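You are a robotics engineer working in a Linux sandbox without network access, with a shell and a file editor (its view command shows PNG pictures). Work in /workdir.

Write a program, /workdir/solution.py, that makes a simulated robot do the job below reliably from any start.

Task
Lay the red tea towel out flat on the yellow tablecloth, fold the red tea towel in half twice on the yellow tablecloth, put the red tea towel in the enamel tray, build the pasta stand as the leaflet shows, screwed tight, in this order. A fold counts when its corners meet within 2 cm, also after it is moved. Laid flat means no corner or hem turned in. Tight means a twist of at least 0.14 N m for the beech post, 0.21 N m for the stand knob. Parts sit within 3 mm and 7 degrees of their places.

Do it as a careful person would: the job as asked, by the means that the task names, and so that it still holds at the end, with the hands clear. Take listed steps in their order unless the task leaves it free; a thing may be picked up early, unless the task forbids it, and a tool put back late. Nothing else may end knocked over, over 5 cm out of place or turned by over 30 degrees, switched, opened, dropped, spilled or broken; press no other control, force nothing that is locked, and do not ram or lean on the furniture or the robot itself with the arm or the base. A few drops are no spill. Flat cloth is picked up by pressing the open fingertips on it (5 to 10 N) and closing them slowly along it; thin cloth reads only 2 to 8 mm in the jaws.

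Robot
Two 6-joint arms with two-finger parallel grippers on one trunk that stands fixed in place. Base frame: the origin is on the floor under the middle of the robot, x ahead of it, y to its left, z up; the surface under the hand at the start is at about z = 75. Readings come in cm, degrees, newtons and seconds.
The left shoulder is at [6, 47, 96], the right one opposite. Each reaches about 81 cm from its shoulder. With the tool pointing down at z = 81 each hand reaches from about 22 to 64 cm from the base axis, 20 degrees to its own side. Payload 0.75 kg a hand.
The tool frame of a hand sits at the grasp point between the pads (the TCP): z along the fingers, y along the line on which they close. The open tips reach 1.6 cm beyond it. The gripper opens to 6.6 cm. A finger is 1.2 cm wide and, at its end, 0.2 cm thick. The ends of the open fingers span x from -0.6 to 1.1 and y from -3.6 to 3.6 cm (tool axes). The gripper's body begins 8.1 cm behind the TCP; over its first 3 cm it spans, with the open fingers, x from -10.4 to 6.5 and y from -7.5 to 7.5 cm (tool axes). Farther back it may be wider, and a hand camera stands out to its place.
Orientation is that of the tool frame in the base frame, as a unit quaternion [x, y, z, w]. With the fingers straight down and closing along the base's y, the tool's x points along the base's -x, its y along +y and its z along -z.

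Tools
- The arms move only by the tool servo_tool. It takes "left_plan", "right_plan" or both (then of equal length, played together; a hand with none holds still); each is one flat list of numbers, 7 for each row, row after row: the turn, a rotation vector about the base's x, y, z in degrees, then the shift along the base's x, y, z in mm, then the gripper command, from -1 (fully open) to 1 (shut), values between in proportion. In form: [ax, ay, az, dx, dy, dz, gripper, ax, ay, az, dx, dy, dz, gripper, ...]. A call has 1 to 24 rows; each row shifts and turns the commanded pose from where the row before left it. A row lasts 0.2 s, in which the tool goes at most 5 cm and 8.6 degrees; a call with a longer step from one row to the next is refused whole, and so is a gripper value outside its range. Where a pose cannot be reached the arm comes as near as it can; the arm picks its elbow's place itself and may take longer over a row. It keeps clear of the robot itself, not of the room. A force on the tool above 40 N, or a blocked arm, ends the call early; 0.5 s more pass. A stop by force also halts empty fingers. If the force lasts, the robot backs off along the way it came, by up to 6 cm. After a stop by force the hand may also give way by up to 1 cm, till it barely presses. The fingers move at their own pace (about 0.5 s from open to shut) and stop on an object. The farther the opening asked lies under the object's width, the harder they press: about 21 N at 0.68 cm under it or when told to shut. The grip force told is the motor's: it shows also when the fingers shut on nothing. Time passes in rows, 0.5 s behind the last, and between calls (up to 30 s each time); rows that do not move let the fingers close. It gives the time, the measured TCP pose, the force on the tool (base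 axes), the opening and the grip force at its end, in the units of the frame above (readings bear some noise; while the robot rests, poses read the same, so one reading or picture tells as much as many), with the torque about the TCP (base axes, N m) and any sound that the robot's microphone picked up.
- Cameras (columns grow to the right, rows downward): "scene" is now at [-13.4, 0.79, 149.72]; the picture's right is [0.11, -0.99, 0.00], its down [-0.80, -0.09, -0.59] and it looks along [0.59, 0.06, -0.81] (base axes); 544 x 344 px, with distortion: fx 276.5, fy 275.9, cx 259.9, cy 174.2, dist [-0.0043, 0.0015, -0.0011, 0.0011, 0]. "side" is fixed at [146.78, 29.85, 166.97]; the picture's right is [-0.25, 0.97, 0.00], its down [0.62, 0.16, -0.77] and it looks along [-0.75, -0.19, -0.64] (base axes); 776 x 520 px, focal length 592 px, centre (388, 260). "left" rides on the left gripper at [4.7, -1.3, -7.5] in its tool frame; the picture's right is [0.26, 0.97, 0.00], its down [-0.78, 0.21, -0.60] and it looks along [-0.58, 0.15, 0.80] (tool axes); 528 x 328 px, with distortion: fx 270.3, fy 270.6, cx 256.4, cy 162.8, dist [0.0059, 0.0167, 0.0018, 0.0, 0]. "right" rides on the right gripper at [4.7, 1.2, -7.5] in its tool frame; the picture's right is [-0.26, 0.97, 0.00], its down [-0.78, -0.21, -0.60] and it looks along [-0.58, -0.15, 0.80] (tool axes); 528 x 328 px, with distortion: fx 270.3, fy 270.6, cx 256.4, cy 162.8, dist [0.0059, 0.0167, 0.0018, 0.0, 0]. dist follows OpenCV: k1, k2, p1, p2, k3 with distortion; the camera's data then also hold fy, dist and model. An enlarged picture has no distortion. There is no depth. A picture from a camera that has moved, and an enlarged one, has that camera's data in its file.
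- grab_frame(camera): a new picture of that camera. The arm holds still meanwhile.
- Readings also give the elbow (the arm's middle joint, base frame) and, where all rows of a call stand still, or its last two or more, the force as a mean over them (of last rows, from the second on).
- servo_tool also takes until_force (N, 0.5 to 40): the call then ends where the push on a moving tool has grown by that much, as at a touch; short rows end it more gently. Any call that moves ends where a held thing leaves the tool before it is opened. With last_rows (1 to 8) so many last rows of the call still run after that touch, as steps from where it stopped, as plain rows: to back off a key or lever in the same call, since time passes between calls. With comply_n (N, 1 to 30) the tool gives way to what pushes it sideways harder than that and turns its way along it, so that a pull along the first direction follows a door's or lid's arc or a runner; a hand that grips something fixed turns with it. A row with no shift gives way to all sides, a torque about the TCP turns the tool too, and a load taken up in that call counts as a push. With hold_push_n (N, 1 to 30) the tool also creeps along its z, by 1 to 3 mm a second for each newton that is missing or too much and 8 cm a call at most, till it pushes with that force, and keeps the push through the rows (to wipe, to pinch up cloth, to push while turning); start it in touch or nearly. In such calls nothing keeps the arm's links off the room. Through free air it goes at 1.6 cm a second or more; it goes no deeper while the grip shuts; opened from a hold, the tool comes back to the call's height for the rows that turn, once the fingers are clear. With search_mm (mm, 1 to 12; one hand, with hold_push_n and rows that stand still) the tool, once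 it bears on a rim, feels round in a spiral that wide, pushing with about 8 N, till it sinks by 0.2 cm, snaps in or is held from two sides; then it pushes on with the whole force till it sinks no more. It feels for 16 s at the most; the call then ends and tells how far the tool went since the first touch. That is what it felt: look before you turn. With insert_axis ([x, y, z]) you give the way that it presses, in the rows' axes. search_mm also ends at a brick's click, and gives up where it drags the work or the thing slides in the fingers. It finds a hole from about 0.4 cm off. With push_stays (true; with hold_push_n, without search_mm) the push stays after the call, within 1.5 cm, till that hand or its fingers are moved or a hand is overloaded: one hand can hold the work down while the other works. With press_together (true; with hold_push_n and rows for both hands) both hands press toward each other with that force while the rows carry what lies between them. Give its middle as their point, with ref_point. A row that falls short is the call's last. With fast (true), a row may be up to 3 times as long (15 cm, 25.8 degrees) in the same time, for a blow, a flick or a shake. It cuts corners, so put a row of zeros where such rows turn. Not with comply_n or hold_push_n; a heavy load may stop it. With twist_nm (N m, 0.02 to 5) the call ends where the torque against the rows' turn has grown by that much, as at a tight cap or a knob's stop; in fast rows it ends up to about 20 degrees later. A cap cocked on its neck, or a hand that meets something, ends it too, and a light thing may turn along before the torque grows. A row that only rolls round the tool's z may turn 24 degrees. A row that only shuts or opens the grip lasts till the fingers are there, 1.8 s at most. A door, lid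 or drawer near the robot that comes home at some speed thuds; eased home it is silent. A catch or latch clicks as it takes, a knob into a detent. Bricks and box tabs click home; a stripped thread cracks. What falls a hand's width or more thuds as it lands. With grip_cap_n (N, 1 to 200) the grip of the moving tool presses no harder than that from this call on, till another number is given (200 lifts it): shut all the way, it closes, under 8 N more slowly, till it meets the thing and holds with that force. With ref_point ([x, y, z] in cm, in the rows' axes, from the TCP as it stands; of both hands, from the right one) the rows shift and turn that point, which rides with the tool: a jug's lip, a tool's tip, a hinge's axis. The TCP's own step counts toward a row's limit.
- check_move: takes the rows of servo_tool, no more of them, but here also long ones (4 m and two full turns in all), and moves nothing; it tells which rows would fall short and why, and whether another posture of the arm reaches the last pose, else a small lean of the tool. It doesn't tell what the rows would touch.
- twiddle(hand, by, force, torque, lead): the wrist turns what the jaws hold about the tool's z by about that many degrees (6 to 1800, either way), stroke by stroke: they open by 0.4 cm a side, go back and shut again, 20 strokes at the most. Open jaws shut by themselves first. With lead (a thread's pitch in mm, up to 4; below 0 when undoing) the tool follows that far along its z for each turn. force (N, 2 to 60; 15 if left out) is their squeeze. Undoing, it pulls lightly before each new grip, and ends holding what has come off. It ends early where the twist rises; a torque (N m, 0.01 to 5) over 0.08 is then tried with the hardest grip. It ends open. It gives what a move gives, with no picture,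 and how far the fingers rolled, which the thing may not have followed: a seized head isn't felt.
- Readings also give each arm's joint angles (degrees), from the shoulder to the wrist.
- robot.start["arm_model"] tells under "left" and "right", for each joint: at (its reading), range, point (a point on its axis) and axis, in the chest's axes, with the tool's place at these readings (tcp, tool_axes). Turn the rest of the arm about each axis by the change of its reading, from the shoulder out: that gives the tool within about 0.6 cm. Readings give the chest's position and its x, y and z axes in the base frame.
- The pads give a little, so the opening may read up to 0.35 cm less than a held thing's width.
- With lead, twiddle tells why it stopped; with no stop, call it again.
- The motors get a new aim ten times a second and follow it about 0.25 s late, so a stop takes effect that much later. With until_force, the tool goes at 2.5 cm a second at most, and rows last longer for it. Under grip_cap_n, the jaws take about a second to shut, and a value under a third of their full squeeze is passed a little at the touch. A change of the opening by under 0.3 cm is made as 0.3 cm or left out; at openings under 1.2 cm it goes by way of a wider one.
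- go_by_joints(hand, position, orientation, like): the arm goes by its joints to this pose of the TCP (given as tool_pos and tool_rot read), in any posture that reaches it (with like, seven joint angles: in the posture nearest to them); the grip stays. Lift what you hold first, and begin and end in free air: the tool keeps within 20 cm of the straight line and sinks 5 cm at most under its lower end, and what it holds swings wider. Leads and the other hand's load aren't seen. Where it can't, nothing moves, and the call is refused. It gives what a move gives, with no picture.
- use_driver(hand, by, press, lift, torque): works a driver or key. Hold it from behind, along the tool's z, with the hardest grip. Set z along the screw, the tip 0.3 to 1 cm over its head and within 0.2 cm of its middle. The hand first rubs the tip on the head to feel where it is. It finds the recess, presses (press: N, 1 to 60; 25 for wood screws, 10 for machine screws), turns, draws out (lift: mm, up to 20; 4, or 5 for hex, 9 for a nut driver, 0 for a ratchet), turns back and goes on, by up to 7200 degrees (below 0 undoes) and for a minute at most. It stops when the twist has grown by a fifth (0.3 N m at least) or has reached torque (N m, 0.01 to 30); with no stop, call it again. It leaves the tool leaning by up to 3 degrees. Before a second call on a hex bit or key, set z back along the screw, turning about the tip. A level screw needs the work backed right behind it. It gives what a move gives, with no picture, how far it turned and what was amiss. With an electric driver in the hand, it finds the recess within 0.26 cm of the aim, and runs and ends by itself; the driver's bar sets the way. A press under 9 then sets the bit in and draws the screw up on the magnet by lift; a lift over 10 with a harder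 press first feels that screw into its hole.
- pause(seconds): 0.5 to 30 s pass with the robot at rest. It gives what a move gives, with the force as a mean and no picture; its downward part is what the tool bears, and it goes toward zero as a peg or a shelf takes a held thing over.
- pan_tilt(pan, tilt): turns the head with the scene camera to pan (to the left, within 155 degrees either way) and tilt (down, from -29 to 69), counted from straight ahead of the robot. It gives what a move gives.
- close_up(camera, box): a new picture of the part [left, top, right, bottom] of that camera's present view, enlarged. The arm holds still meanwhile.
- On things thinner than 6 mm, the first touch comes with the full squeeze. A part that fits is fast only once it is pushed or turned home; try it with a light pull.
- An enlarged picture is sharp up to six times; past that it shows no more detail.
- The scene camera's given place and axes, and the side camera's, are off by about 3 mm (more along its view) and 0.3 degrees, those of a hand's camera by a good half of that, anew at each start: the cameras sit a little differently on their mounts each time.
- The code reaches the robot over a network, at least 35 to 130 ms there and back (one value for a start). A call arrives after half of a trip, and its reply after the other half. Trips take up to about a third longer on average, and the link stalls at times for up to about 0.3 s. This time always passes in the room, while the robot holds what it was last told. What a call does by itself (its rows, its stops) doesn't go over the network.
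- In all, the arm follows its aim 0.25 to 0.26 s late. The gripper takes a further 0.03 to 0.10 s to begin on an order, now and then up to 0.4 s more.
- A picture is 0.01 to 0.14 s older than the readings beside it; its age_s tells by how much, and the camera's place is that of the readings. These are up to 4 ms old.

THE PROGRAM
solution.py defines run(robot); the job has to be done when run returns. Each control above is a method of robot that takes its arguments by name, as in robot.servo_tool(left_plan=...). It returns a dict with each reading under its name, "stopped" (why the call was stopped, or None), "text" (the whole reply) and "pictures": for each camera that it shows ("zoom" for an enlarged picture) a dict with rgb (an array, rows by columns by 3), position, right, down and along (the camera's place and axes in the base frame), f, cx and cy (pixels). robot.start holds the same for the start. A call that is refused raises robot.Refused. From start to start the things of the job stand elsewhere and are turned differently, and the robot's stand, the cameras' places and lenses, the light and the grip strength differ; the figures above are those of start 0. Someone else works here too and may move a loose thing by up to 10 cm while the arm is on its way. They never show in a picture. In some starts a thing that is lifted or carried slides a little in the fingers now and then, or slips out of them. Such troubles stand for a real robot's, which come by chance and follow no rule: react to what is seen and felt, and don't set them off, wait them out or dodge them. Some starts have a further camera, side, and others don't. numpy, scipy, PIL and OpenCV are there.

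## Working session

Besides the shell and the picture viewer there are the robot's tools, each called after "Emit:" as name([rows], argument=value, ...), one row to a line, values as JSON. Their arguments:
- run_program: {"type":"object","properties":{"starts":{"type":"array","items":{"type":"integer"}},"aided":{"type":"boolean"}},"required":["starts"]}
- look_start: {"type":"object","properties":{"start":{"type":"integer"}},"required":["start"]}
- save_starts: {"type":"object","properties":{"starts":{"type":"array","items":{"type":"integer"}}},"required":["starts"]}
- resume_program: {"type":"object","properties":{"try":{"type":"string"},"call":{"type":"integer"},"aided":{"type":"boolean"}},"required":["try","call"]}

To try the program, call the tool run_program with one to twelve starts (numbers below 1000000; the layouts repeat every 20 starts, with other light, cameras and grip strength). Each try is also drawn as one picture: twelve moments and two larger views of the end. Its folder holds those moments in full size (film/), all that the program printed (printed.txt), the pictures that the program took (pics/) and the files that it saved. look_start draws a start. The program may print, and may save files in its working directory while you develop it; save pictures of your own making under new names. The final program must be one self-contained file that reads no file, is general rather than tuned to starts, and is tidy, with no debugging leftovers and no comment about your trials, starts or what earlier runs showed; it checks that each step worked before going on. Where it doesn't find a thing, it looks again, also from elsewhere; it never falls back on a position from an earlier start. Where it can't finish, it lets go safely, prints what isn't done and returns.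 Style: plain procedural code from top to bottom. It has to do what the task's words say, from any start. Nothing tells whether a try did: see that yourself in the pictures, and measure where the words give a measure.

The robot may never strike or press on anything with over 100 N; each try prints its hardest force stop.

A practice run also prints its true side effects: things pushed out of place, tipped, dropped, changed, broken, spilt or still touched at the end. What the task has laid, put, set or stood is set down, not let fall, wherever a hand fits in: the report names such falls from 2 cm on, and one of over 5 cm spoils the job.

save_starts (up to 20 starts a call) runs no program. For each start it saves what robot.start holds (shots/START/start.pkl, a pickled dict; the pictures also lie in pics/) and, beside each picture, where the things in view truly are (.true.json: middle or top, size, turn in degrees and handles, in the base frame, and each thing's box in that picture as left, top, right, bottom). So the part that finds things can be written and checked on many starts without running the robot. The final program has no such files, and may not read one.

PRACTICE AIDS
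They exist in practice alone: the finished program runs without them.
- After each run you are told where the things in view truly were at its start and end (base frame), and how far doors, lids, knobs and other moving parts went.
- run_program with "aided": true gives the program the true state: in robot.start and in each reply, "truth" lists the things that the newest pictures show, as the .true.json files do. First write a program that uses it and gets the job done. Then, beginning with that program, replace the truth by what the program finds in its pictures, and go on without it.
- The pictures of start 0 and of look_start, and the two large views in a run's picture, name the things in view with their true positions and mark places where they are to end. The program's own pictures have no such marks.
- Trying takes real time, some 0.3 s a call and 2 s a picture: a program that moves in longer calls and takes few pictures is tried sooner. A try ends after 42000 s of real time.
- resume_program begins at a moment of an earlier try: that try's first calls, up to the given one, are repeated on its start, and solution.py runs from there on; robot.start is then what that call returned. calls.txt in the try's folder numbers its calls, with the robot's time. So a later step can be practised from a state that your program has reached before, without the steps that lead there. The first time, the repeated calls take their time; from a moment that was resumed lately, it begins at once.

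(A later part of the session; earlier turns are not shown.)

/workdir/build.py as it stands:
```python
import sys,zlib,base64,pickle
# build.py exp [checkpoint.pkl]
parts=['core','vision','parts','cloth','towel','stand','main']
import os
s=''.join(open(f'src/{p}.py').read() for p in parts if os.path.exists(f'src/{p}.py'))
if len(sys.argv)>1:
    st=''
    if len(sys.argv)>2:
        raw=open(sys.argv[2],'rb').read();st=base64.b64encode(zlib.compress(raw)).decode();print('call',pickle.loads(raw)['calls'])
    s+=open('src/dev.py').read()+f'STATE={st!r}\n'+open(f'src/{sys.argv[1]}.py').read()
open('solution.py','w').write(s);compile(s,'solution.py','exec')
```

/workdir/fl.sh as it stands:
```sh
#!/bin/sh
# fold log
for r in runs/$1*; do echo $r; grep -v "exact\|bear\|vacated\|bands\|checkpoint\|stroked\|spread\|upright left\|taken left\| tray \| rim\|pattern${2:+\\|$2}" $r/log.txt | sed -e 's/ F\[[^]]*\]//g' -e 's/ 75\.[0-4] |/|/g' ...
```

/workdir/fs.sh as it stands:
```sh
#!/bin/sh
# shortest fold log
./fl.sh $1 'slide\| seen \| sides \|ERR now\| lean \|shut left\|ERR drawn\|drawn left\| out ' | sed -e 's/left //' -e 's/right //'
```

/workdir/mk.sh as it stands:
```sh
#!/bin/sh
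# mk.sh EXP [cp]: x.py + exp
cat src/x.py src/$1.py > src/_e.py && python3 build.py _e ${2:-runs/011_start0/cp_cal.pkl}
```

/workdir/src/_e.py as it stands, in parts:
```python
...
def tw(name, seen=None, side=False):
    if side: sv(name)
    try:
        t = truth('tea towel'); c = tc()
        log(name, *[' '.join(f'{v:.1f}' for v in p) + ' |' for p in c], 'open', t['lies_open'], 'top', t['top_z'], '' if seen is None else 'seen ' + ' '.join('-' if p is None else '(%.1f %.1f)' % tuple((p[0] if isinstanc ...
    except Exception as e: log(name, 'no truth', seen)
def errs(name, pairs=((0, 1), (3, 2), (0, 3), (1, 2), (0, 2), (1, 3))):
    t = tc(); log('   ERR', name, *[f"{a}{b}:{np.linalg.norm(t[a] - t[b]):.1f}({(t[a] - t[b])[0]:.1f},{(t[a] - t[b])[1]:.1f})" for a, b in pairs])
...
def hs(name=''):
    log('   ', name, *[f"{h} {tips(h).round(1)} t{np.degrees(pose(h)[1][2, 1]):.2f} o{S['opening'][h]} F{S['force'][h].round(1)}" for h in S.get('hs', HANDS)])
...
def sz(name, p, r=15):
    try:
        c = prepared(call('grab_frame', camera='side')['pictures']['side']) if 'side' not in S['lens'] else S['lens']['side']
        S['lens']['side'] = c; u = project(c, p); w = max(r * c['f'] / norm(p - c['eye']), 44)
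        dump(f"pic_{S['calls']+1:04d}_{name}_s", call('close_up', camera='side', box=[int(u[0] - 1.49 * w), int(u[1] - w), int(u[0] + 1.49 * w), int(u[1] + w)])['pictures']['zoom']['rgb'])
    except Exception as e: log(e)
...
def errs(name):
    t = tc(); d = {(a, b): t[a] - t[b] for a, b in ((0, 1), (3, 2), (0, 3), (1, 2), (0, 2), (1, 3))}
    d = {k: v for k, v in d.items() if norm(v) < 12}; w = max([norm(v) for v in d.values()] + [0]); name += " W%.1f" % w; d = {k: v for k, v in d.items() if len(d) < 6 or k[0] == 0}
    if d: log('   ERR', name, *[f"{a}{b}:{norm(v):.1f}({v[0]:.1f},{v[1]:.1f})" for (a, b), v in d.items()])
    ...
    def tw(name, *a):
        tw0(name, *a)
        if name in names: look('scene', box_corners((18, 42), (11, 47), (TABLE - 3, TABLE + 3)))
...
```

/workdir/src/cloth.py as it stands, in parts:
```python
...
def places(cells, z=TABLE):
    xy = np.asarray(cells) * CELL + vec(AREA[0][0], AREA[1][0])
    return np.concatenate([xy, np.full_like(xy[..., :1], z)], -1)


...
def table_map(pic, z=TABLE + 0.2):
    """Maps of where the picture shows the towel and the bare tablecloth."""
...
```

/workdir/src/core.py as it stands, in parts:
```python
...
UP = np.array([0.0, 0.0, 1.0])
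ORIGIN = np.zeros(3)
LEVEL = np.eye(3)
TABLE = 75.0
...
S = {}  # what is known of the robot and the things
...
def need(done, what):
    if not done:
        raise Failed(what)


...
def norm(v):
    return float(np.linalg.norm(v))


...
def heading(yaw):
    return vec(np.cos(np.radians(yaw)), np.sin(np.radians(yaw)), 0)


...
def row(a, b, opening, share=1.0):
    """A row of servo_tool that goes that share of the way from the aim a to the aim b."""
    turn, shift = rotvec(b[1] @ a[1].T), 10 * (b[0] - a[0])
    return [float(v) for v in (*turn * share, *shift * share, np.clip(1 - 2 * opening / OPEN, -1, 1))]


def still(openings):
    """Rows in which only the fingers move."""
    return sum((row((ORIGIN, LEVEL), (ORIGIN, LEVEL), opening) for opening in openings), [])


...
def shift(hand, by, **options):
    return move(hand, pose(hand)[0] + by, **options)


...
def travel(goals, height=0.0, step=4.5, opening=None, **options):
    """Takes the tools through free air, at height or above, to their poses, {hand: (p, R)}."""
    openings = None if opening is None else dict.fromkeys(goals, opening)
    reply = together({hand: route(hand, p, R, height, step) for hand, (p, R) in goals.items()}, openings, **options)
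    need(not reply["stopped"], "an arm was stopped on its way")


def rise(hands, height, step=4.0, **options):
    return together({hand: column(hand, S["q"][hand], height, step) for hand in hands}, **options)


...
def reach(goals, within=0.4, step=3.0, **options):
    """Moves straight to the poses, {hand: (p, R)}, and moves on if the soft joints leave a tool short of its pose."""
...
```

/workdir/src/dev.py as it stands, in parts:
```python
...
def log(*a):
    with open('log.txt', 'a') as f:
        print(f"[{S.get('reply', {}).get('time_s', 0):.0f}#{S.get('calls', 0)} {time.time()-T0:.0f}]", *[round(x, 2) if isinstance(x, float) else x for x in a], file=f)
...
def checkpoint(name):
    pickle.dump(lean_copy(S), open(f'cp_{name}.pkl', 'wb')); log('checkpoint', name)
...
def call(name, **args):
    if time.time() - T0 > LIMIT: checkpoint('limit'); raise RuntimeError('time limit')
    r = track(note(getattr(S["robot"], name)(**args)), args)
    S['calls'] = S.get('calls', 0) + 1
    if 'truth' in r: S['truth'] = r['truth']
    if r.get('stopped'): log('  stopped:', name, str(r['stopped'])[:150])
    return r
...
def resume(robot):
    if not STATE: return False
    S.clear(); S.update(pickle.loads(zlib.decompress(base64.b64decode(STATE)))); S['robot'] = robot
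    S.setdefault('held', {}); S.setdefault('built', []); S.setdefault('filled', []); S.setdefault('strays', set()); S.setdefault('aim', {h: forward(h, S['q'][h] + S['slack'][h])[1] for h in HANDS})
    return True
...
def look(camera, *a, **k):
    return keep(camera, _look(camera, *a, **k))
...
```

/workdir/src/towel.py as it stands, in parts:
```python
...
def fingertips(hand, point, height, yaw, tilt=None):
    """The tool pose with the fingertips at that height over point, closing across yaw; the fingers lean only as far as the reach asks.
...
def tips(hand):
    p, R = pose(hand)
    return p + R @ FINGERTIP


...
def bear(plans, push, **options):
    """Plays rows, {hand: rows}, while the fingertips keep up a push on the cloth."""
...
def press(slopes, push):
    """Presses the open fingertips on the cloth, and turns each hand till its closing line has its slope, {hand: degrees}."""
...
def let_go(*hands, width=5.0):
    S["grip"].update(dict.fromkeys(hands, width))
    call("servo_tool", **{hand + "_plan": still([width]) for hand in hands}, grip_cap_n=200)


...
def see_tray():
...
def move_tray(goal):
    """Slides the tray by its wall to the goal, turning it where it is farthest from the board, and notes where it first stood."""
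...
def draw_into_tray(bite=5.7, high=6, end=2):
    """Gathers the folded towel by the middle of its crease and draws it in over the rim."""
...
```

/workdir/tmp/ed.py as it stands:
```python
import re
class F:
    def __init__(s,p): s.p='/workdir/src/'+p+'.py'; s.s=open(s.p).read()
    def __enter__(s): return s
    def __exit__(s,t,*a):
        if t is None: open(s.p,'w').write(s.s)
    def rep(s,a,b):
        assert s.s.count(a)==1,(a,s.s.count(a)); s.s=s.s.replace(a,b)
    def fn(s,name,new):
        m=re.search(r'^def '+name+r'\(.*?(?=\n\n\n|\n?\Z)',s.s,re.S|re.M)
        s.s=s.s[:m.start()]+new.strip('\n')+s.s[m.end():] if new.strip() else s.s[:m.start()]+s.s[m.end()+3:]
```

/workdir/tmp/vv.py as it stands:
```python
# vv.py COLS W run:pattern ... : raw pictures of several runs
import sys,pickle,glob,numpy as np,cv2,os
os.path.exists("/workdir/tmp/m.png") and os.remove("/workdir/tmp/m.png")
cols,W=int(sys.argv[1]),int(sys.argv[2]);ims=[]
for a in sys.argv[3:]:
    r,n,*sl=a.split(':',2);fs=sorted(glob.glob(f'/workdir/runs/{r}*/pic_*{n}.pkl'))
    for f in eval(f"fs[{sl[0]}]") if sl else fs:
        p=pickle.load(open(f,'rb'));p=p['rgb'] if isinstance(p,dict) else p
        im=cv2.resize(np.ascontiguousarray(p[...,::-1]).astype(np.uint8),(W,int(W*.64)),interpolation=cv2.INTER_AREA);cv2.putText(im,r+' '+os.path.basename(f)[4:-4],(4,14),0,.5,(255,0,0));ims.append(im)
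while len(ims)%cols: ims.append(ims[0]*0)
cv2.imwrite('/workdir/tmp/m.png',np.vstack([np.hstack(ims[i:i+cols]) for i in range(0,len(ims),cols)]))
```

View /workdir/tmp/m.png

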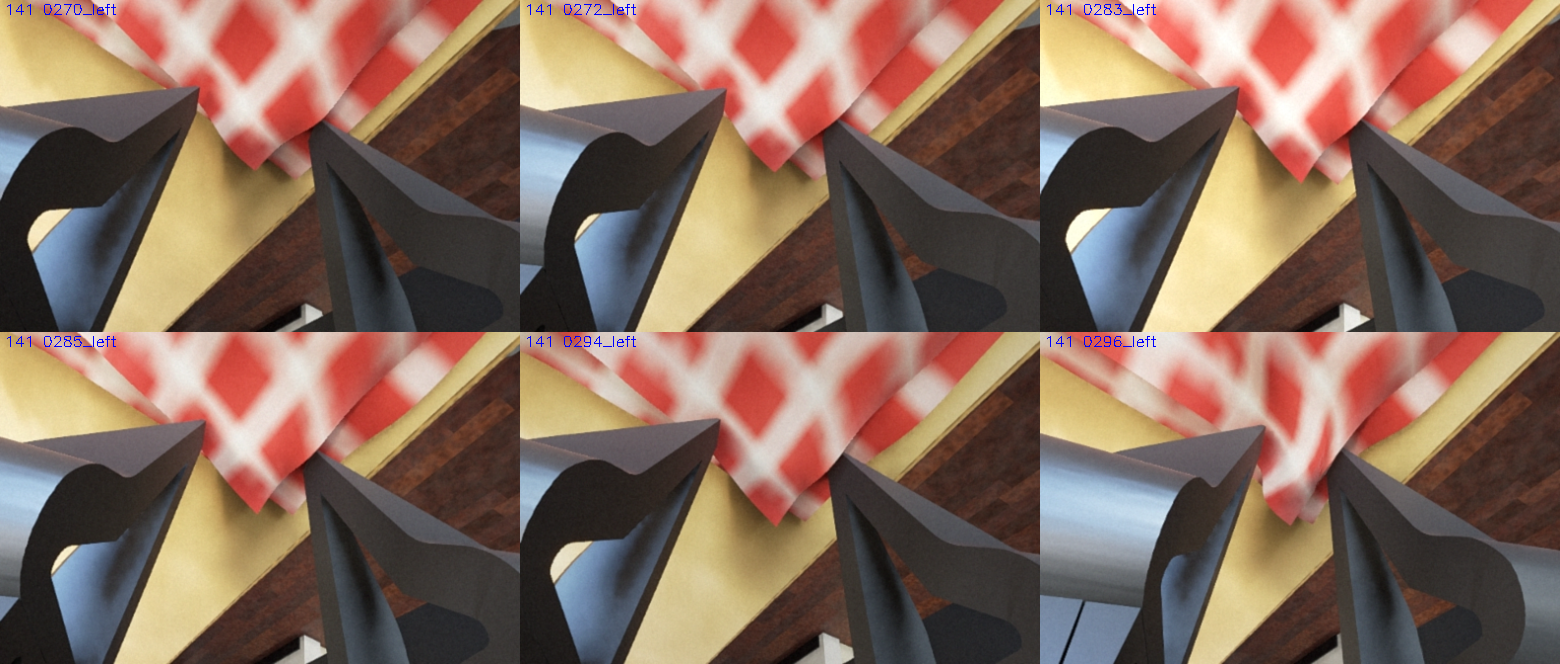

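```bash
cd /workdir && sed -n 1,140p src/vision.py
```

```text
# ---------------------------------------------------------------- pictures

def prepared(picture):
    pic = dict(picture)
    pic["eye"] = np.array(pic["position"], float)
    pic["axes"] = Rotation.from_matrix(np.array([pic["right"], pic["down"], pic["along"]], float).T).as_matrix()
    pic["size"] = vec(*pic["rgb"].shape[1::-1])
    return pic


def project(pic, points):
    """Pixel places (whole numbers are pixel middles) of points in the base frame."""
    c = (np.asarray(points, float) - pic["eye"]) @ pic["axes"]
    depth = np.maximum(c[..., 2], 0.5)
    x, y = c[..., 0] / depth, c[..., 1] / depth
    if pic.get("dist") is not None:
        k1, k2, p1, p2, k3 = pic["dist"]
        r2 = np.minimum(x * x + y * y, 4)
        s = 1 + r2 * (k1 + r2 * (k2 + r2 * k3))
        x, y = x * s + 2 * p1 * x * y + p2 * (r2 + 2 * x * x), y * s + p1 * (r2 + 2 * y * y) + 2 * p2 * x * y
    return np.stack([pic["cx"] - 0.5 + pic["f"] * x, pic["cy"] - 0.5 + pic.get("fy", pic["f"]) * y], -1)


def rays(pic, pixels):
    pixels = np.asarray(pixels, float)
    K = np.array([[pic["f"], 0, pic["cx"] - 0.5], [0, pic.get("fy", pic["f"]), pic["cy"] - 0.5], [0, 0, 1]])
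    dist = np.array(pic["dist"], float) if pic.get("dist") is not None else None
    xy = cv2.undistortPoints(pixels.reshape(-1, 1, 2), K, dist).reshape(pixels.shape)
    return unit(np.concatenate([xy, np.ones_like(xy[..., :1])], -1) @ pic["axes"].T)


def on_level(pic, pixels, z):
    """Where the lines of sight through pixels meet the height z."""
    d = rays(pic, pixels)
    return pic["eye"] + d * ((z - pic["eye"][2]) / d[..., 2:])


def sample(image, pixels):
    shape = pixels.shape[:-1]
    flat = pixels.reshape(shape[0], -1, 2).astype(np.float32)
    out = cv2.remap(image, flat[..., 0], flat[..., 1], cv2.INTER_LINEAR, borderMode=cv2.BORDER_REPLICATE)
    return out.reshape(shape + image.shape[2:])


def inside(pic, pixels, margin=0):
    return ((pixels >= margin) & (pixels <= pic["size"] - 1 - margin)).all(-1)


# ---------------------------------------------------------------- shapes and their edges

def across(axis):
    """Two unit vectors at right angles to axis and to each other."""
    u = unit(np.cross(axis, np.eye(3)[np.argmin(abs(axis))]))
    return u, np.cross(axis, u)


def drum(a, b, radius, rims=(1, 1), sides=True):
    """A cylinder from a to b; rims tells which of its ends show as edges."""
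    a, b = np.array(a, float), np.array(b, float)
    axis = unit(b - a)
    u, v = across(axis)
    angles = np.arange(16) * np.pi / 8
    normals = np.vstack([np.outer(np.cos(angles), u) + np.outer(np.sin(angles), v), axis, -axis])
    offsets = normals @ a + np.r_[np.full(16, radius * 0.97), norm(b - a), 0]
    return dict(circles=[(c, axis, radius) for c, shown in zip((a, b), rims) if shown],
                tubes=[(a, b, radius)] if sides else [], hull=(normals, offsets))


def ring(centre, axis, radius):
    return dict(circles=[(np.array(centre, float), np.array(axis, float), radius)])


def octagon(radius, low, high):
    """An upright eight-sided block; radius goes to the middle of its faces."""
    corners = np.array([heading(22.5 + 45 * k) for k in range(8)]) * radius / np.cos(np.pi / 8)
    lines = [(corners[k] + z * UP, corners[k - 1] + z * UP) for k in range(8) for z in (low, high)]
    lines += [(c + low * UP, c + high * UP) for c in corners]
    normals = np.array([heading(45 * k) for k in range(8)] + [UP, -UP])
    return dict(lines=lines, hull=(normals, np.r_[np.full(8, radius), high, -low]))


def block(corners):
    """The convex body round the corners; it only hides things."""
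    faces = np.unique(ConvexHull(corners).equations.round(6), axis=0)
    return dict(hull=(faces[:, :3], -faces[:, 3]))


def placed(shapes, p, R):
    """The shapes turned by R and shifted by p."""
    out = []
    for s in shapes:
        t = dict(circles=[(R @ c + p, R @ n, r) for c, n, r in s.get("circles", ())],
                 tubes=[(R @ a + p, R @ b + p, r) for a, b, r in s.get("tubes", ())],
                 lines=[(R @ a + p, R @ b + p) for a, b in s.get("lines", ())])
        if "hull" in s:
            normals = s["hull"][0] @ R.T
            t["hull"] = normals, s["hull"][1] + normals @ p
        out.append(t)
    return out


def hidden(points, eye, shapes):
    """Which points have one of the shapes between them and the eye."""
    out = np.zeros(len(points), bool)
    for s in shapes:
        if "hull" in s:
            normals, offsets = s["hull"]
            room = offsets - 0.015 - points @ normals.T
            speed = (eye - points) @ normals.T
            t = room / np.where(abs(speed) < 1e-9, 1e-9, speed)
            enter = np.where(speed < 0, t, 0).max(1).clip(0)
            leave = np.where(speed >= 0, t, 1).min(1).clip(None, 1)
            out |= enter < leave
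    return out


def edges(pic, shapes, covers=(), spacing=5):
    """Points on the visible edges of shapes, their pixels, and the edges' normals in the picture."""
    eye, points, ways = pic["eye"], [np.zeros((0, 3))], [np.zeros((0, 3))]

    def count(length, at):
        return int(np.clip(length * pic["f"] / max(norm(at - eye), 3) / spacing, 4, 120))

    for s in shapes:
        lines = list(s.get("lines", ()))
        for a, b, r in s.get("tubes", ()):
            axis = unit(b - a)
            toward = eye - a - axis * ((eye - a) @ axis)
            c = min(r / (norm(toward) + 1e-9), 1)
            for side in (-1, 1):
                offset = r * (c * unit(toward) + side * np.sqrt(1 - c * c) * np.cross(axis, unit(toward)))
                lines.append((a + offset, b + offset))
        for a, b in lines:
            n = count(norm(b - a), (a + b) / 2)
            points.append(a + np.outer((np.arange(n) + 0.5) / n, b - a))
            ways.append(np.tile(unit(b - a), (n, 1)))
        for c, axis, r in s.get("circles", ()):
            u, v = across(axis)
```

```bash
cd /workdir && sed -n 140,400p src/vision.py | grep -n -A32 '^def look\|^def top_view' | head -90; cat tmp/nl.py | head -30; cat tmp/d3.py | head -30
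```

```text
184:def look(camera, points=None, margin=1.0):
185-    """A new picture; with points, enlarged to show them and margin cm round them."""
186-    if points is not None:
187-        view, points = whole_view(camera), np.atleast_2d(points)
188-        pixels = project(view, points)
189-        room = margin * view["f"] / norm(points.mean(0) - view["eye"])
190-        low, high = np.maximum(pixels.min(0) - room, 0), np.minimum(pixels.max(0) + room, view["size"])
191-        share = max(((high - low) / view["size"]).max(), 1 / 6)
192-        if share < 0.85:
193-            size = share * view["size"]
194-            corner = np.clip((low + high - size) / 2, 0, view["size"] - size)
195-            box = [int(v) for v in np.r_[corner, corner + size].round()]
196-            return aimed(camera, call("close_up", camera=camera, box=box)["pictures"]["zoom"])
197-    return aimed(camera, call("grab_frame", camera=camera)["pictures"][camera])
198-
199-
200-def point_head(pan, tilt):
201-    call("pan_tilt", pan=pan, tilt=tilt)
202-    S["lens"]["scene"] = prepared(call("grab_frame", camera="scene")["pictures"]["scene"])
203-
204-
205-def viewpoint(hand, target, yaw, lean, distance, slant=22):
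206-    """The tool pose from which the hand camera has target at that distance, clear of the fingers."""
207-    R = tool(yaw, lean)
208-    eye = S["mount"][hand]["eye"]
209-    way = unit(vec(-np.tan(np.radians(slant)), -eye[1] / 9, 1))
210-    return target - R @ (eye + distance * way), R
211-
212-
213-def park(*hands, height=TABLE + 20):
214-    """Takes hands up and out of the scene camera's way."""
215-    sides = {hand: np.sign(shoulder(hand)[1]) for hand in hands or HANDS}
216-    travel({hand: (shoulder(hand) + vec(25, 8 * side, 9), tool(15 * side)) for hand, side in sides.items()}, height)
# top views with a 5 cm grid: nl.py COLS CELL x0,x1,y0,y1 run:name ...
import sys,pickle,glob,numpy as np,cv2
import os; os.path.exists("/workdir/tmp/m.png") and os.remove("/workdir/tmp/m.png")
ns={};exec(open('/workdir/src/core.py').read()+open('/workdir/src/vision.py').read()+open('/workdir/src/parts.py').read(),ns)
ims=[];cols=int(sys.argv[1]);cell=float(sys.argv[2]);x0,x1,y0,y1=eval(sys.argv[3])
for a in sys.argv[4:]:
    r,n=a.split(':');f=sorted(glob.glob(f'/workdir/runs/{r}*/pic_*{n}.pkl'))[0];p=pickle.load(open(f,'rb'))
    rgb=ns['top_view'](p,75.2,cell,((x0,x1),(y0,y1)))[0]
    im=np.ascontiguousarray(rgb[::-1,::-1,::-1]).astype(np.uint8);cv2.putText(im,a,(30,14),0,.5,(255,0,0))
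    for x in range((x0//5+1)*5,x1,5):
        cv2.putText(im,str(x),(0,int((x1-x)/cell)+4),0,.35,(0,0,0))
        for y in range((y0//5+1)*5,y1,5): cv2.circle(im,(int((y1-y)/cell),int((x1-x)/cell)),1,(255,0,0),-1)
    for y in range((y0//5+1)*5,y1,5): cv2.putText(im,str(y),(int((y1-y)/cell)-6,im.shape[0]-3),0,.35,(0,200,0))
    ims.append(im)
while len(ims)%cols: ims.append(ims[0]*0)
cv2.imwrite('/workdir/tmp/m.png',np.vstack([np.hstack(ims[i:i+cols]) for i in range(0,len(ims),cols)]))
exec(open('/workdir/tmp/dry.py').read())
VERB=int(sys.argv[1]) if len(sys.argv)>1 else 0
H=(34,20,42,32,31,40,25,30); ROPE=(42,19,55,15,68,26,55,28); ROPE2=(26,14.5,45,14,68,26,45,28); TRI=(27,24,44,14,44,47,27,40); CR=(26,15,62,16,60,37,27,34); OV=(22,14,54,14,54,42,22,42); FL=(25.5,14.5,63,14.5,63,42.2,25.5,42.2)
seq=[H,ROPE,ROPE,ROPE2,TRI,OV,CR,CR,CR,OV,FL,FL,(22,14,35,14,35,42,22,42),(25,14,44,14,44,42,25,42),(25,14,44,14,44,42,25,42),
     (25.5,15,53,15,53,34,25.5,34),(22,13,31,13,31,32,22,32),(24.5,13,38.5,13,38.5,32,24.5,32)]; n=[0]
def pts(a): return np.c_[np.reshape(a,(-1,2)),np.full(len(a)//2,75.)]
def see_(pic):
    c=pts(seq[min(n[0],len(seq)-1)]); n[0]+=1; print('see',sys._getframe(2).f_code.co_name,c[:,:2].ravel()); return dict(pic=None,outline=np.vstack([np.linspace(a,b,80) for a,b in zip(c,np.roll(c,-1,0))]),corners=c,cut=0.2,middle=c.mean(0))
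def close_(d,p,*a):
    for h in d:
        pp,RR=ns['pose'](h); ns['move'](h,pp+5.7*d[h]-0.6*ns['UP'],RR); S['opening'][h]=.3; S['grip'][h]=0
no=lambda *a,**k:0
Z=np.zeros((320,390),bool); S['towel']=pts((1,2,3,4,5,9)); tray=[(np.array([40,48.,75]),10)]
_mt=ns['move_tray']; _lg=ns['let_go']
def lg(*h,**k):
    f=sys._getframe(1)
    if f.f_code.co_name=='move_tray': tray[0]=f.f_locals['goal']
    _lg(*h,**k)
T=Z.copy(); T[140:160,290:320]=1
ns.update(tw=no,towel_in=see_,errs=no,press=no,bear=no,close_along=close_,see_table=no,free_area=lambda m:(22.3,11.6),table_map=lambda p,z=0:dict(towel=T if z else Z,bare=Z),tray_in=lambda p:tray[0],let_go=lg,
  spread=lambda m:m-2.6,pattern_of=lambda t:[np.zeros(int(10*ns['sides_of'](t['corners'])[0]))]*5,top_check=no,overhang=lambda p,g:(pts((21.8,14.3,21.8,14.3+(27.5 if len(p[0])>330 else 19))),g),trailing=lambda l:np.array([l-3.2]*2),get_ready=lambda:ns['park'](),build_stand=no)
ns['setup']=no
ns['run'](R)
for hs_ in (['left'],['right'],['left','right']):
  for hh in (35,8):
    ns['travel']({h:ns['fingertips'](h,np.array([25,14+25*(h=='left'),75.]),hh,90) for h in hs_})
    for h in hs_: S['grip'][h]=0; S['opening'][h]=.3
    ns['let_down'](); print('let down',hs_)
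```

```bash
cd /workdir && python3 - <<'E'
import sys; sys.path.append('tmp')
from ed import F
with F('cloth') as f:
    f.rep("dict(towel=towel, bare=bare,", "dict(towel=towel, red=red, bare=bare,")
    for n in ('stripes','pattern_of','place_in'): f.fn(n,'')
with F('towel') as f:
    f.fn('smooth_out', '''def even_up(corner, yaw, wide=4.4, by=1.6, slope=4):
    """The outer layer has the longest way round the crease and ends short: one finger pins what shows beyond it, and the other draws it up to that."""
    u, v, floor = heading(yaw), heading(yaw - 90), corner[2] - TABLE
    travel({"left": fingertips("left", corner + 3 * u + 1.5 * v, floor + 5, yaw - 90, 0)}, TABLE + 8, opening=wide)
    red = places(np.argwhere(table_map(look("left"), corner[2] + 0.5)["red"]), corner[2])
    red = red[(np.linalg.norm(red - corner - 2 * (u + v), axis=1) < 7) & (red[:, 0] > S["edge"] + 1)]
    need(len(red) > 100, "the towel's corners are not to be seen")
    log('guess', corner)
    corner = corner + sum(np.percentile((red - corner) @ way, 1.5) * way for way in (u, v))
    log('corner', corner); errs('BEFORE'); tw('before')
    way = heading(yaw + 10)
    p, R = fingertips("left", corner + 0.45 * u + 3.5 * v + (wide / 2 + 0.15) * way, floor + 1.6, yaw - 80, 0)
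    reach({"left": (p, R)}, 0.3, 2.0)
    press({"left": slope}, 6)
    hs('pressed'); errs('PRESSED'); look('left')
    S["grip"]["left"] = wide - by
    bear({"left": sum((row((ORIGIN, LEVEL), (-by / 8 * way, LEVEL), wide - by * k / 4) for k in range(1, 5)), [])}, 6)
    hs('pinched'); errs('JOGGED'); look('left')
    rise(["left"], TABLE + 6, rest=0)
''')
E
cat > src/e55.py <<'E'
def run(robot):
    resume(robot); S['hs'] = ['left']
    try:
        draw_into_tray(end=2.5); middle, yaw = see_tray(); checkpoint('in')
        for k in range(2): even_up(middle - 7 * heading(yaw - 90) + 9.5 * heading(yaw) + 0.4 * UP, yaw - 90)
        see_tray(); errs('END'); sz('end', middle, 13)
        move_tray(S['home']); errs('HOME'); sz('home', S['home'][0], 13)
    except Failed as e: log('FAILED', e)
E
tail -5 src/cloth.py; ./mk.sh e55 runs/139_start3/cp_lined.pkl
```

```text
    corners = rectangle(middle, yaw, size)
    ends = [(a + gap * unit(b - a), b - gap * unit(b - a)) for a, b in zip(corners, np.roll(corners, -1, 0))]
    return np.vstack([np.linspace(a, b, 14) for a, b in ends])


call 272
```

Emit:
resume_program(try="139_start3", call=272, aided=true)

```text
start 3: the program ran to its end; ended at 568 s after 54 calls; force stops 0; side effects: none; picture: runs/142_start3/film.png
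truly, at the start (base frame, cm): red tea towel middle [46.3, 26.5, 75.9], its own corners [[29.9, 33.9, 75.1], [28.1, 20.8, 75.1], [63.4, 20.1, 75.1], [61.7, 34.9, 75.1]], 51% lying open; yellow tablecloth top [58.6, 16.1, 75.0], turned -90.0 degrees; towel tray top [41.3, 52.3, 75.4], turned -93.0 degrees; marble foot middle [50.1, 3.1, 77.6], turned -90.0 degrees; walnut hub middle [34.6, 5.1, 77.0], turned -90.0 degrees; brass washer middle [49.1, -12.9, 76.9], turned -90.0 degrees; drying rod middle [36.1, -2.4, 77.1], turned -90.0 degrees; drying rod middle [36.1, -6.2, 77.1], turned -90.0 degrees; drying rod middle [36.1, -10.0, 77.1], turned -90.0 degrees; drying rod middle [36.1, -13.8, 77.1], turned -90.0 degrees; drying rod middle [36.1, -17.6, 77.1], turned -90.0 degrees; drying rod middle [36.1, -21.4, 77.1], turned -90.0 degrees; drying rod middle [36.1, -25.2, 77.1], turned -90.0 degrees; drying rod middle [36.1, -29.0, 77.1], turned -90.0 degrees; beech post middle [55.6, -17.8, 77.7], turned 0.0 degrees; stand knob middle [49.1, -20.9, 77.4], turned -90.0 degrees
truly, at the end (base frame, cm): red tea towel middle [40.0, 52.2, 75.9], its own corners [[50.5, 56.8, 76.0], [49.2, 57.8, 75.5], [49.1, 57.7, 75.7], [49.4, 58.7, 75.9]], 28% lying open; yellow tablecloth top [58.6, 16.1, 75.0], turned -90.0 degrees; towel tray top [40.7, 51.0, 75.4], turned -93.0 degrees; marble foot middle [50.1, 3.1, 77.6], turned -90.0 degrees; walnut hub middle [37.7, 4.6, 77.0], turned -91.0 degrees; brass washer middle [49.1, -12.9, 76.9], turned -90.0 degrees; drying rod middle [36.1, -2.4, 77.1], turned -90.0 degrees; drying rod middle [36.1, -6.2, 77.1], turned -90.0 degrees; drying rod middle [36.1, -10.0, 77.1], turned -90.0 degrees; drying rod middle [36.1,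 -13.8, 77.1], turned -90.0 degrees; drying rod middle [36.1, -17.6, 77.1], turned -90.0 degrees; drying rod middle [36.1, -21.4, 77.1], turned -90.0 degrees; drying rod middle [36.1, -25.2, 77.1], turned -90.0 degrees; drying rod middle [36.1, -29.0, 77.1], turned -90.0 degrees; beech post middle [55.6, -17.8, 77.7], turned 0.0 degrees; stand knob middle [49.1, -20.9, 77.4], turned -90.0 degrees
```

```bash
cd /workdir && ./fs.sh 142 | cut -c1-150; python3 tmp/vv.py 3 500 142:left 142:_s
```

```text
runs/142_start3
#274 ERR START W2.1 01:0.2(0.0,0.1,-0.2) 03:1.4(-0.7,-0.4,-1.1) 02:1.4(1.3,-0.2,-0.5)
#279 pressed [34.7 22.8 75. ] o6.54
#280 pinched [31.9 22.8 75.1] o0.69
#282 pinched [31.4 22.9 75.1] o0.42
#282 ERR GATHERED W1.7 01:0.2(0.1,0.1,-0.2) 03:0.6(-0.3,0.0,-0.5) 02:1.6(1.4,-0.3,-0.6)
#283 carried [36.2 26. 81.1] o0.36
#283 carried 30.1 34.4| 30.0 34.2| 28.7 34.5 75.5|30.6 35.4 75.5| 
#283 ERR CARRIED W2.1 01:0.2(0.1,0.1,-0.2) 03:1.2(-0.5,-1.0,-0.4) 02:1.5(1.4,-0.1,-0.4)
#284 carried [53.3 26.5 76.7] o0.36
#284 carried 44.6 34.9 75.5|44.7 34.9 75.7|43.6 35.0 75.9|45.7 36.0 76.0| 
#284 ERR CARRIED W2.3 01:0.2(-0.1,0.0,-0.2) 03:1.7(-1.1,-1.2,-0.5) 02:1.1(1.0,-0.2,-0.4)
#290 in 44.4 34.9 75.5|44.5 34.9 75.7|43.5 35.0 76.0|45.5 36.1 75.9| 
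#290 ERR IN W2.3 01:0.2(-0.1,0.0,-0.2) 03:1.7(-1.1,-1.3,-0.4) 02:1.0(0.9,-0.1,-0.5)
#292 [11.66 7.83 0. ]
#295 guess [43.62 35.8 75.4 ]
#295 corner [43.14 35.53 75.4 ]
#295 ERR BEFORE W2.3 01:0.2(-0.1,0.0,-0.2) 03:1.7(-1.1,-1.3,-0.4) 02:1.0(0.9,-0.1,-0.5)
#295 before 44.4 34.9 75.5|44.5 34.9 75.7|43.5 35.0 76.0|45.5 36.1 75.9| 
#298 pressed [46.1 32.7 75.7] o4.32
#298 ERR PRESSED W2.3 01:0.2(-0.1,0.1,-0.1) 03:1.6(-1.0,-1.2,-0.4) 02:1.1(1.0,-0.1,-0.4)
#300 pinched [45.9 32.6 75.6] o2.79
#300 ERR JOGGED W1.1 01:0.1(-0.1,0.0,-0.1) 03:0.8(0.4,-0.6,-0.4) 02:1.0(1.0,-0.1,-0.2)
#304 guess [43.62 35.8 75.4 ]
#304 corner [43.33 35.33 75.4 ]
#304 ERR BEFORE W1.7 01:0.2(-0.1,0.1,-0.2) 03:1.2(-0.5,-1.1,-0.3) 02:1.0(0.9,-0.1,-0.4)
#304 before 44.5 34.8 75.5|44.6 34.6 75.7|43.6 34.9 75.9|45.0 35.9 75.8| 
#308 pressed [46.8 32.3 75.8] o4.41
#308 ERR PRESSED W2.1 01:0.2(-0.1,0.1,-0.1) 03:1.7(-0.7,-1.3,-0.8) 02:1.0(1.0,-0.1,-0.3)
#310 pinched [46.5 32.2 75.6] o2.61
#310 ERR JOGGED W1.8 01:0.2(-0.1,0.1,-0.1) 03:1.6(-0.2,-1.1,-1.2) 02:1.0(1.0,-0.1,-0.3)
#314 ERR END W2.1 01:0.2(-0.1,0.1,-0.2) 03:1.7(-0.8,-1.3,-0.8) 02:1.0(0.9,-0.1,-0.4)
#325 ERR HOME W2.2 01:0.2(0.1,0.1,-0.2) 03:1.7(-1.3,1.0,-0.5) 02:1.0(-0.2,-0.9,-0.4)
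```

View /workdir/tmp/m.png

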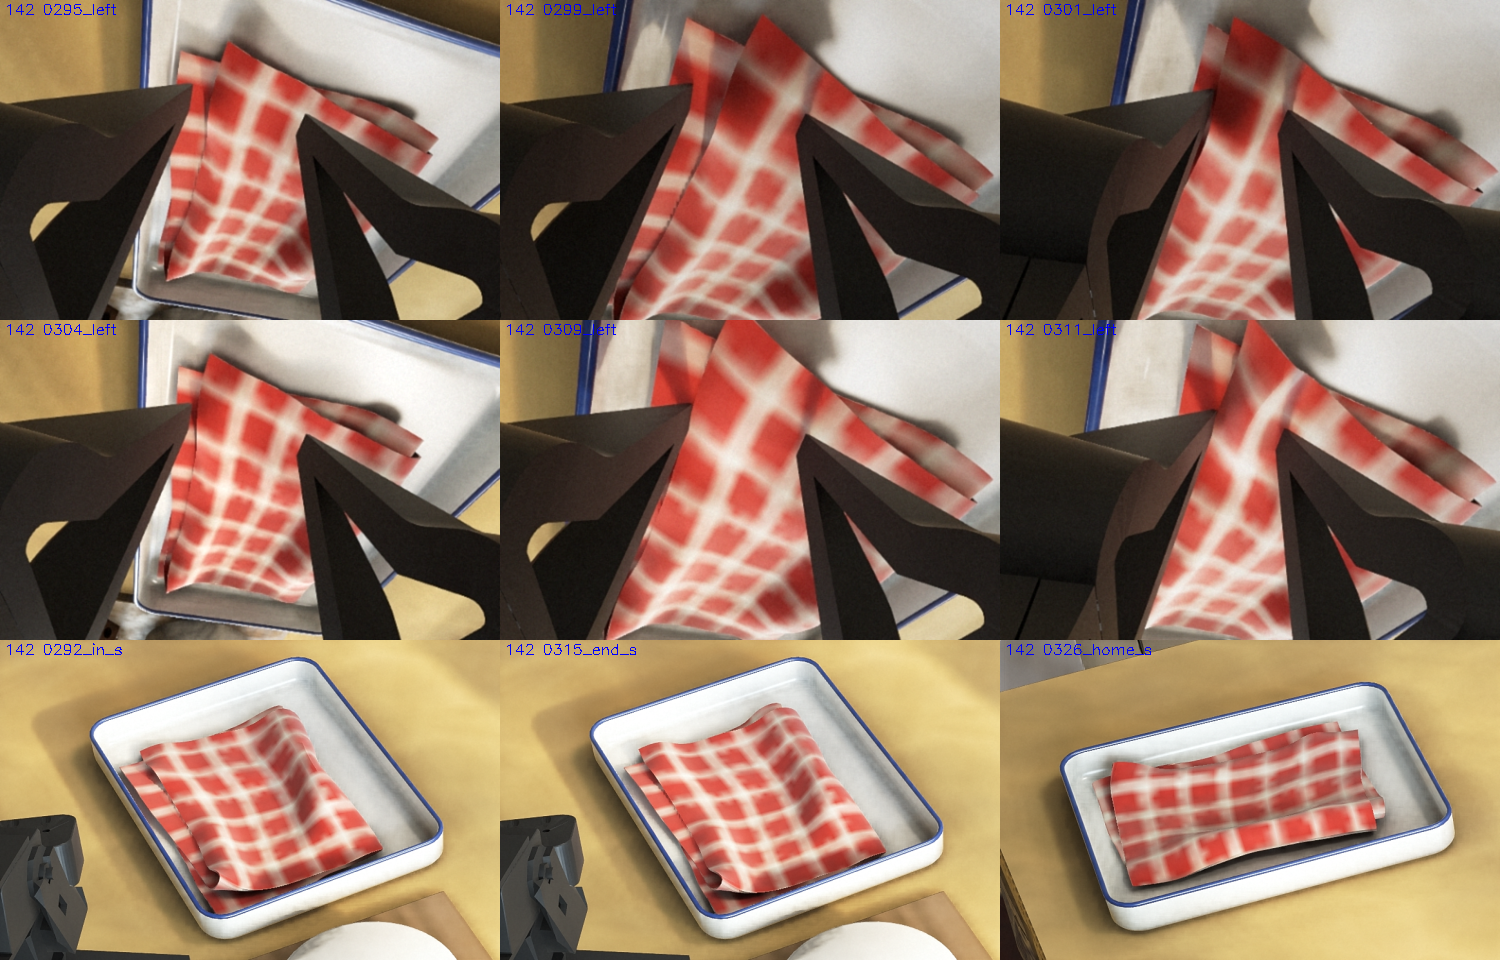

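```bash
cd /workdir && python3 - <<'E'
import sys; sys.path.append('tmp')
from ed import F
with F('towel') as f:
    f.rep("""    let_go("left", width=3.5)
    shift("left", 1.5 * ahead + UP, rest=0)
""", """    let_go("left", width=2.6)
    shift("left", 4 * ahead + (TABLE + 1.6 - tips("left")[2]) * UP, step=1.0, rest=0)
    hs('pushed'); errs('PUSHED'); tw('pushed'); look('left')
    bear({"left": still([2.6] * 5)}, 3)
    hs('pat'); errs('PAT'); look('left')
""")
    f.rep("high=6, end=2", "high=6, end=2.5")
E
cat > src/e55.py <<'E'
def run(robot):
    resume(robot); S['hs'] = ['left']
    try:
        draw_into_tray(); middle, yaw = see_tray(); checkpoint('in')
        even_up(middle - 7 * heading(yaw - 90) + 9.5 * heading(yaw) + 0.4 * UP, yaw - 90)
        errs('UP'); see_tray(); errs('END'); sz('end', middle, 13)
        for k in range(4): call('pause', seconds=(10, 20, 30, 30)[k]); errs('REST')
        sz('end', middle, 13); errs('REST')
    except Failed as e: log('FAILED', e)
E
./mk.sh e55 runs/139_start3/cp_lined.pkl
```

```text
call 272
```

Emit:
resume_program(try="139_start3", call=272, aided=true)

```text
start 3: the program ran to its end; ended at 631 s after 42 calls; force stops 0; side effects: towel tray was pushed out of place; picture: runs/143_start3/film.png
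truly, at the start (base frame, cm): red tea towel middle [46.3, 26.5, 75.9], its own corners [[29.9, 33.9, 75.1], [28.1, 20.8, 75.1], [63.4, 20.1, 75.1], [61.7, 34.9, 75.1]], 51% lying open; yellow tablecloth top [58.6, 16.1, 75.0], turned -90.0 degrees; towel tray top [41.3, 52.3, 75.4], turned -93.0 degrees; marble foot middle [50.1, 3.1, 77.6], turned -90.0 degrees; walnut hub middle [34.6, 5.1, 77.0], turned -90.0 degrees; brass washer middle [49.1, -12.9, 76.9], turned -90.0 degrees; drying rod middle [36.1, -2.4, 77.1], turned -90.0 degrees; drying rod middle [36.1, -6.2, 77.1], turned -90.0 degrees; drying rod middle [36.1, -10.0, 77.1], turned -90.0 degrees; drying rod middle [36.1, -13.8, 77.1], turned -90.0 degrees; drying rod middle [36.1, -17.6, 77.1], turned -90.0 degrees; drying rod middle [36.1, -21.4, 77.1], turned -90.0 degrees; drying rod middle [36.1, -25.2, 77.1], turned -90.0 degrees; drying rod middle [36.1, -29.0, 77.1], turned -90.0 degrees; beech post middle [55.6, -17.8, 77.7], turned 0.0 degrees; stand knob middle [49.1, -20.9, 77.4], turned -90.0 degrees
truly, at the end (base frame, cm): red tea towel middle [50.6, 26.1, 75.9], its own corners [[44.3, 35.5, 76.1], [43.6, 34.1, 75.5], [43.6, 34.1, 75.7], [42.3, 34.1, 75.9]], 27% lying open; yellow tablecloth top [58.6, 16.1, 75.0], turned -90.0 degrees; towel tray top [51.8, 26.6, 75.4], turned 2.0 degrees; marble foot middle [50.1, 3.1, 77.6], turned -90.0 degrees; walnut hub middle [37.7, 4.6, 77.0], turned -91.0 degrees; brass washer middle [49.1, -12.9, 76.9], turned -90.0 degrees; drying rod middle [36.1, -2.4, 77.1], turned -90.0 degrees; drying rod middle [36.1, -6.2, 77.1], turned -90.0 degrees; drying rod middle [36.1, -10.0, 77.1], turned -90.0 degrees; drying rod middle [36.1, -13.8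, 77.1], turned -90.0 degrees; drying rod middle [36.1, -17.6, 77.1], turned -90.0 degrees; drying rod middle [36.1, -21.4, 77.1], turned -90.0 degrees; drying rod middle [36.1, -25.2, 77.1], turned -90.0 degrees; drying rod middle [36.1, -29.0, 77.1], turned -90.0 degrees; beech post middle [55.6, -17.8, 77.7], turned 0.0 degrees; stand knob middle [49.1, -20.9, 77.4], turned -90.0 degrees
```

```bash
cd /workdir && ./fs.sh 143 | tail -n +10 | cut -c1-150; grep REST runs/143*/log.txt | cut -c1-18; python3 tmp/vv.py 4 400 143:left 143:_s
```

```text
#284 carried [53.3 26.5 76.7] o0.33
#284 carried 44.5 34.6 75.5|44.6 34.6 75.7|43.8 35.0 75.9|45.7 36.0 76.0| 
#284 ERR CARRIED W2.1 01:0.2(-0.1,0.0,-0.2) 03:1.9(-1.2,-1.4,-0.5) 02:0.9(0.7,-0.4,-0.4)
#286 pushed [57.3 26.6 76.5] o2.64
#286 ERR PUSHED W2.4 01:0.2(-0.1,0.1,-0.2) 03:2.1(-1.5,-1.4,-0.4) 02:0.8(0.6,-0.3,-0.5)
#286 pushed 44.2 34.6 75.5|44.3 34.5 75.7|43.6 35.0 76.0|45.7 36.0 75.9| 
#288 pat [57.5 26.6 75.6] o2.64
#288 ERR PAT W2.6 01:0.2(-0.1,0.0,-0.2) 03:2.4(-1.7,-1.7,-0.4) 02:0.9(0.6,-0.4,-0.5)
#293 in 44.4 34.5 75.5|44.5 34.5 75.7|43.8 35.0 76.0|46.1 36.2 75.9| 
#293 ERR IN W2.6 01:0.2(-0.1,0.0,-0.2) 03:2.4(-1.7,-1.7,-0.4) 02:0.9(0.6,-0.4,-0.5)
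#295 [11.67 7.77 0. ]
#298 guess [43.76 35.68 75.4 ]
#298 corner [43.45 35.7 75.4 ]
#298 ERR BEFORE W2.6 01:0.2(-0.1,0.0,-0.2) 03:2.4(-1.7,-1.7,-0.4) 02:0.9(0.6,-0.4,-0.5)
#298 before 44.4 34.5 75.5|44.5 34.5 75.7|43.8 35.0 76.0|46.1 36.2 75.9| 
#302 pressed [46.5 32.8 75.6] o4.41
#302 ERR PRESSED W2.6 01:0.1(-0.1,0.0,-0.1) 03:2.3(-1.6,-1.6,-0.5) 02:0.7(0.6,-0.3,-0.3)
#304 pinched [46.3 32.7 75.6] o2.79
#304 ERR JOGGED W1.5 01:0.1(-0.1,0.0,-0.1) 03:1.5(-0.4,-1.1,-0.9) 02:0.8(0.6,-0.3,-0.4)
#306 ERR UP W2.4 01:0.2(0.0,0.0,-0.2) 03:1.7(-0.7,-1.4,-0.6) 02:1.4(1.3,0.0,-0.4)
#308 ERR END W2.4 01:0.2(0.0,0.0,-0.2) 03:1.7(-0.7,-1.4,-0.6) 02:1.4(1.3,0.0,-0.4)
#310 ERR REST W2.4 01:0.2(0.0,0.0,-0.2) 03:1.7(-0.7,-1.4,-0.6) 02:1.4(1.3,0.0,-0.4)
#311 ERR REST W2.4 01:0.2(0.0,0.0,-0.2) 03:1.7(-0.7,-1.4,-0.6) 02:1.4(1.3,0.0,-0.4)
#312 ERR REST W2.4 01:0.2(0.0,0.0,-0.2) 03:1.7(-0.7,-1.4,-0.6) 02:1.4(1.3,0.0,-0.4)
#313 ERR REST W2.4 01:0.2(0.0,0.0,-0.2) 03:1.7(-0.7,-1.4,-0.6) 02:1.4(1.3,0.0,-0.4)
#314 ERR REST W2.4 01:0.2(0.0,0.0,-0.2) 03:1.7(-0.7,-1.4,-0.6) 02:1.4(1.3,0.0,-0.4)
[549#310 135]    E
[570#311 146]    E
[600#312 161]    E
[631#313 177]    E
[631#314 177]    E
```

View /workdir/tmp/m.png

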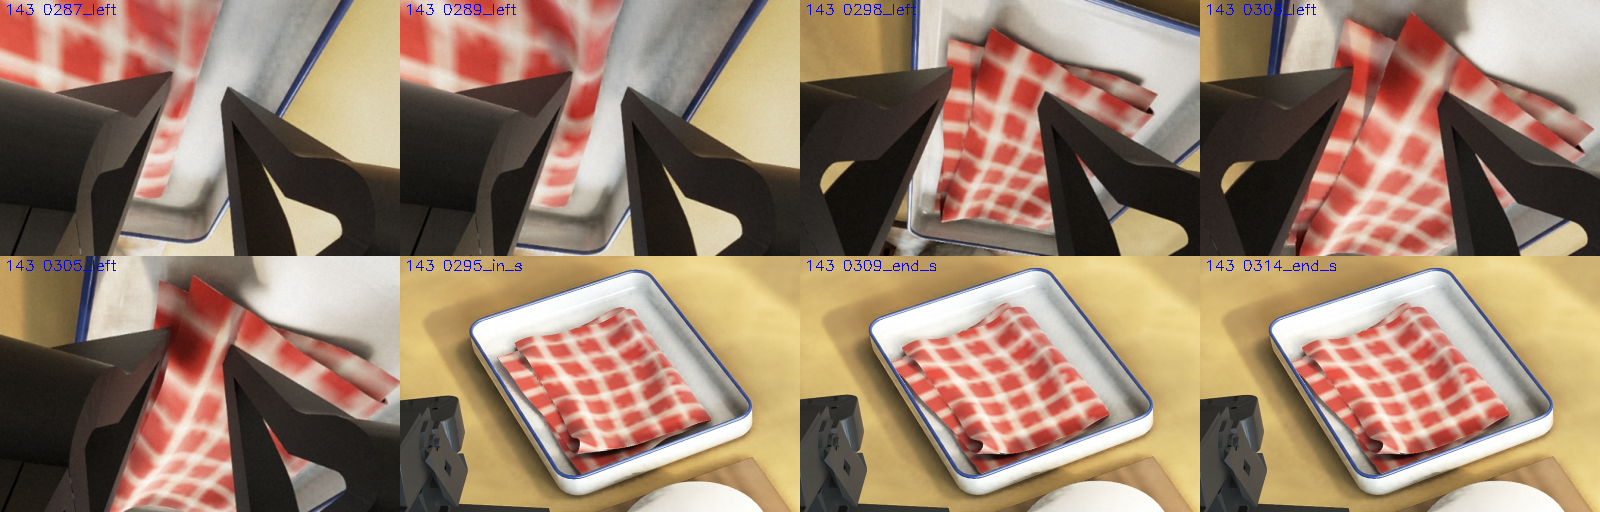

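```bash
cd /workdir && python3 - <<'E'
import sys; sys.path.append('tmp')
from ed import F
with F('towel') as f:
    f.rep("wide=4.4, by=1.6, slope=4)", "wide=5.4, by=2.6, slope=5, skew=30, inset=0)")
    f.rep("way = heading(yaw + 10)", "way = heading(yaw + skew)")
    f.rep("corner + 0.45 * u + 3.5 * v + (wide / 2 + 0.15) * way, floor + 1.6, yaw - 80, 0)", "corner + inset * u + (2.8 - wide * way @ v) * v + (wide / 2 + 0.15) * way, floor + 1.6, yaw - 90 + skew, 0)")
    f.rep("""    hs('pushed'); errs('PUSHED'); tw('pushed'); look('left')
    bear({"left": still([2.6] * 5)}, 3)
    hs('pat'); errs('PAT'); look('left')
""", """    hs('pushed'); errs('PUSHED'); tw('pushed')
""")
    f.rep("""shift("left", 4 * ahead + (TABLE + 1.6 - tips("left")[2]) * UP, step=1.0, rest=0)""", """shift("left", 2.5 * ahead + (TABLE + 2.2 - tips("left")[2]) * UP, step=1.0, rest=0)""")
    f.rep("high=6, end=2.5", "high=6, end=3.3")
    f.rep("errs('PRESSED'); look('left')", "errs('PRESSED')")
E
cat > src/e55.py <<'E'
def run(robot):
    resume(robot); S['hs'] = ['left']
    try:
        draw_into_tray(); middle, yaw = see_tray(); S['tray'] = middle, yaw; checkpoint('in')
        for k in range(3):
            even_up(middle - 7 * heading(yaw - 90) + 9.5 * heading(yaw) + 0.4 * UP, yaw - 90)
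        see_tray(); errs('END'); sz('end', middle, 13)
    except Failed as e: log('FAILED', e)
E
./mk.sh e55 runs/139_start3/cp_lined.pkl
```

```text
call 272
```

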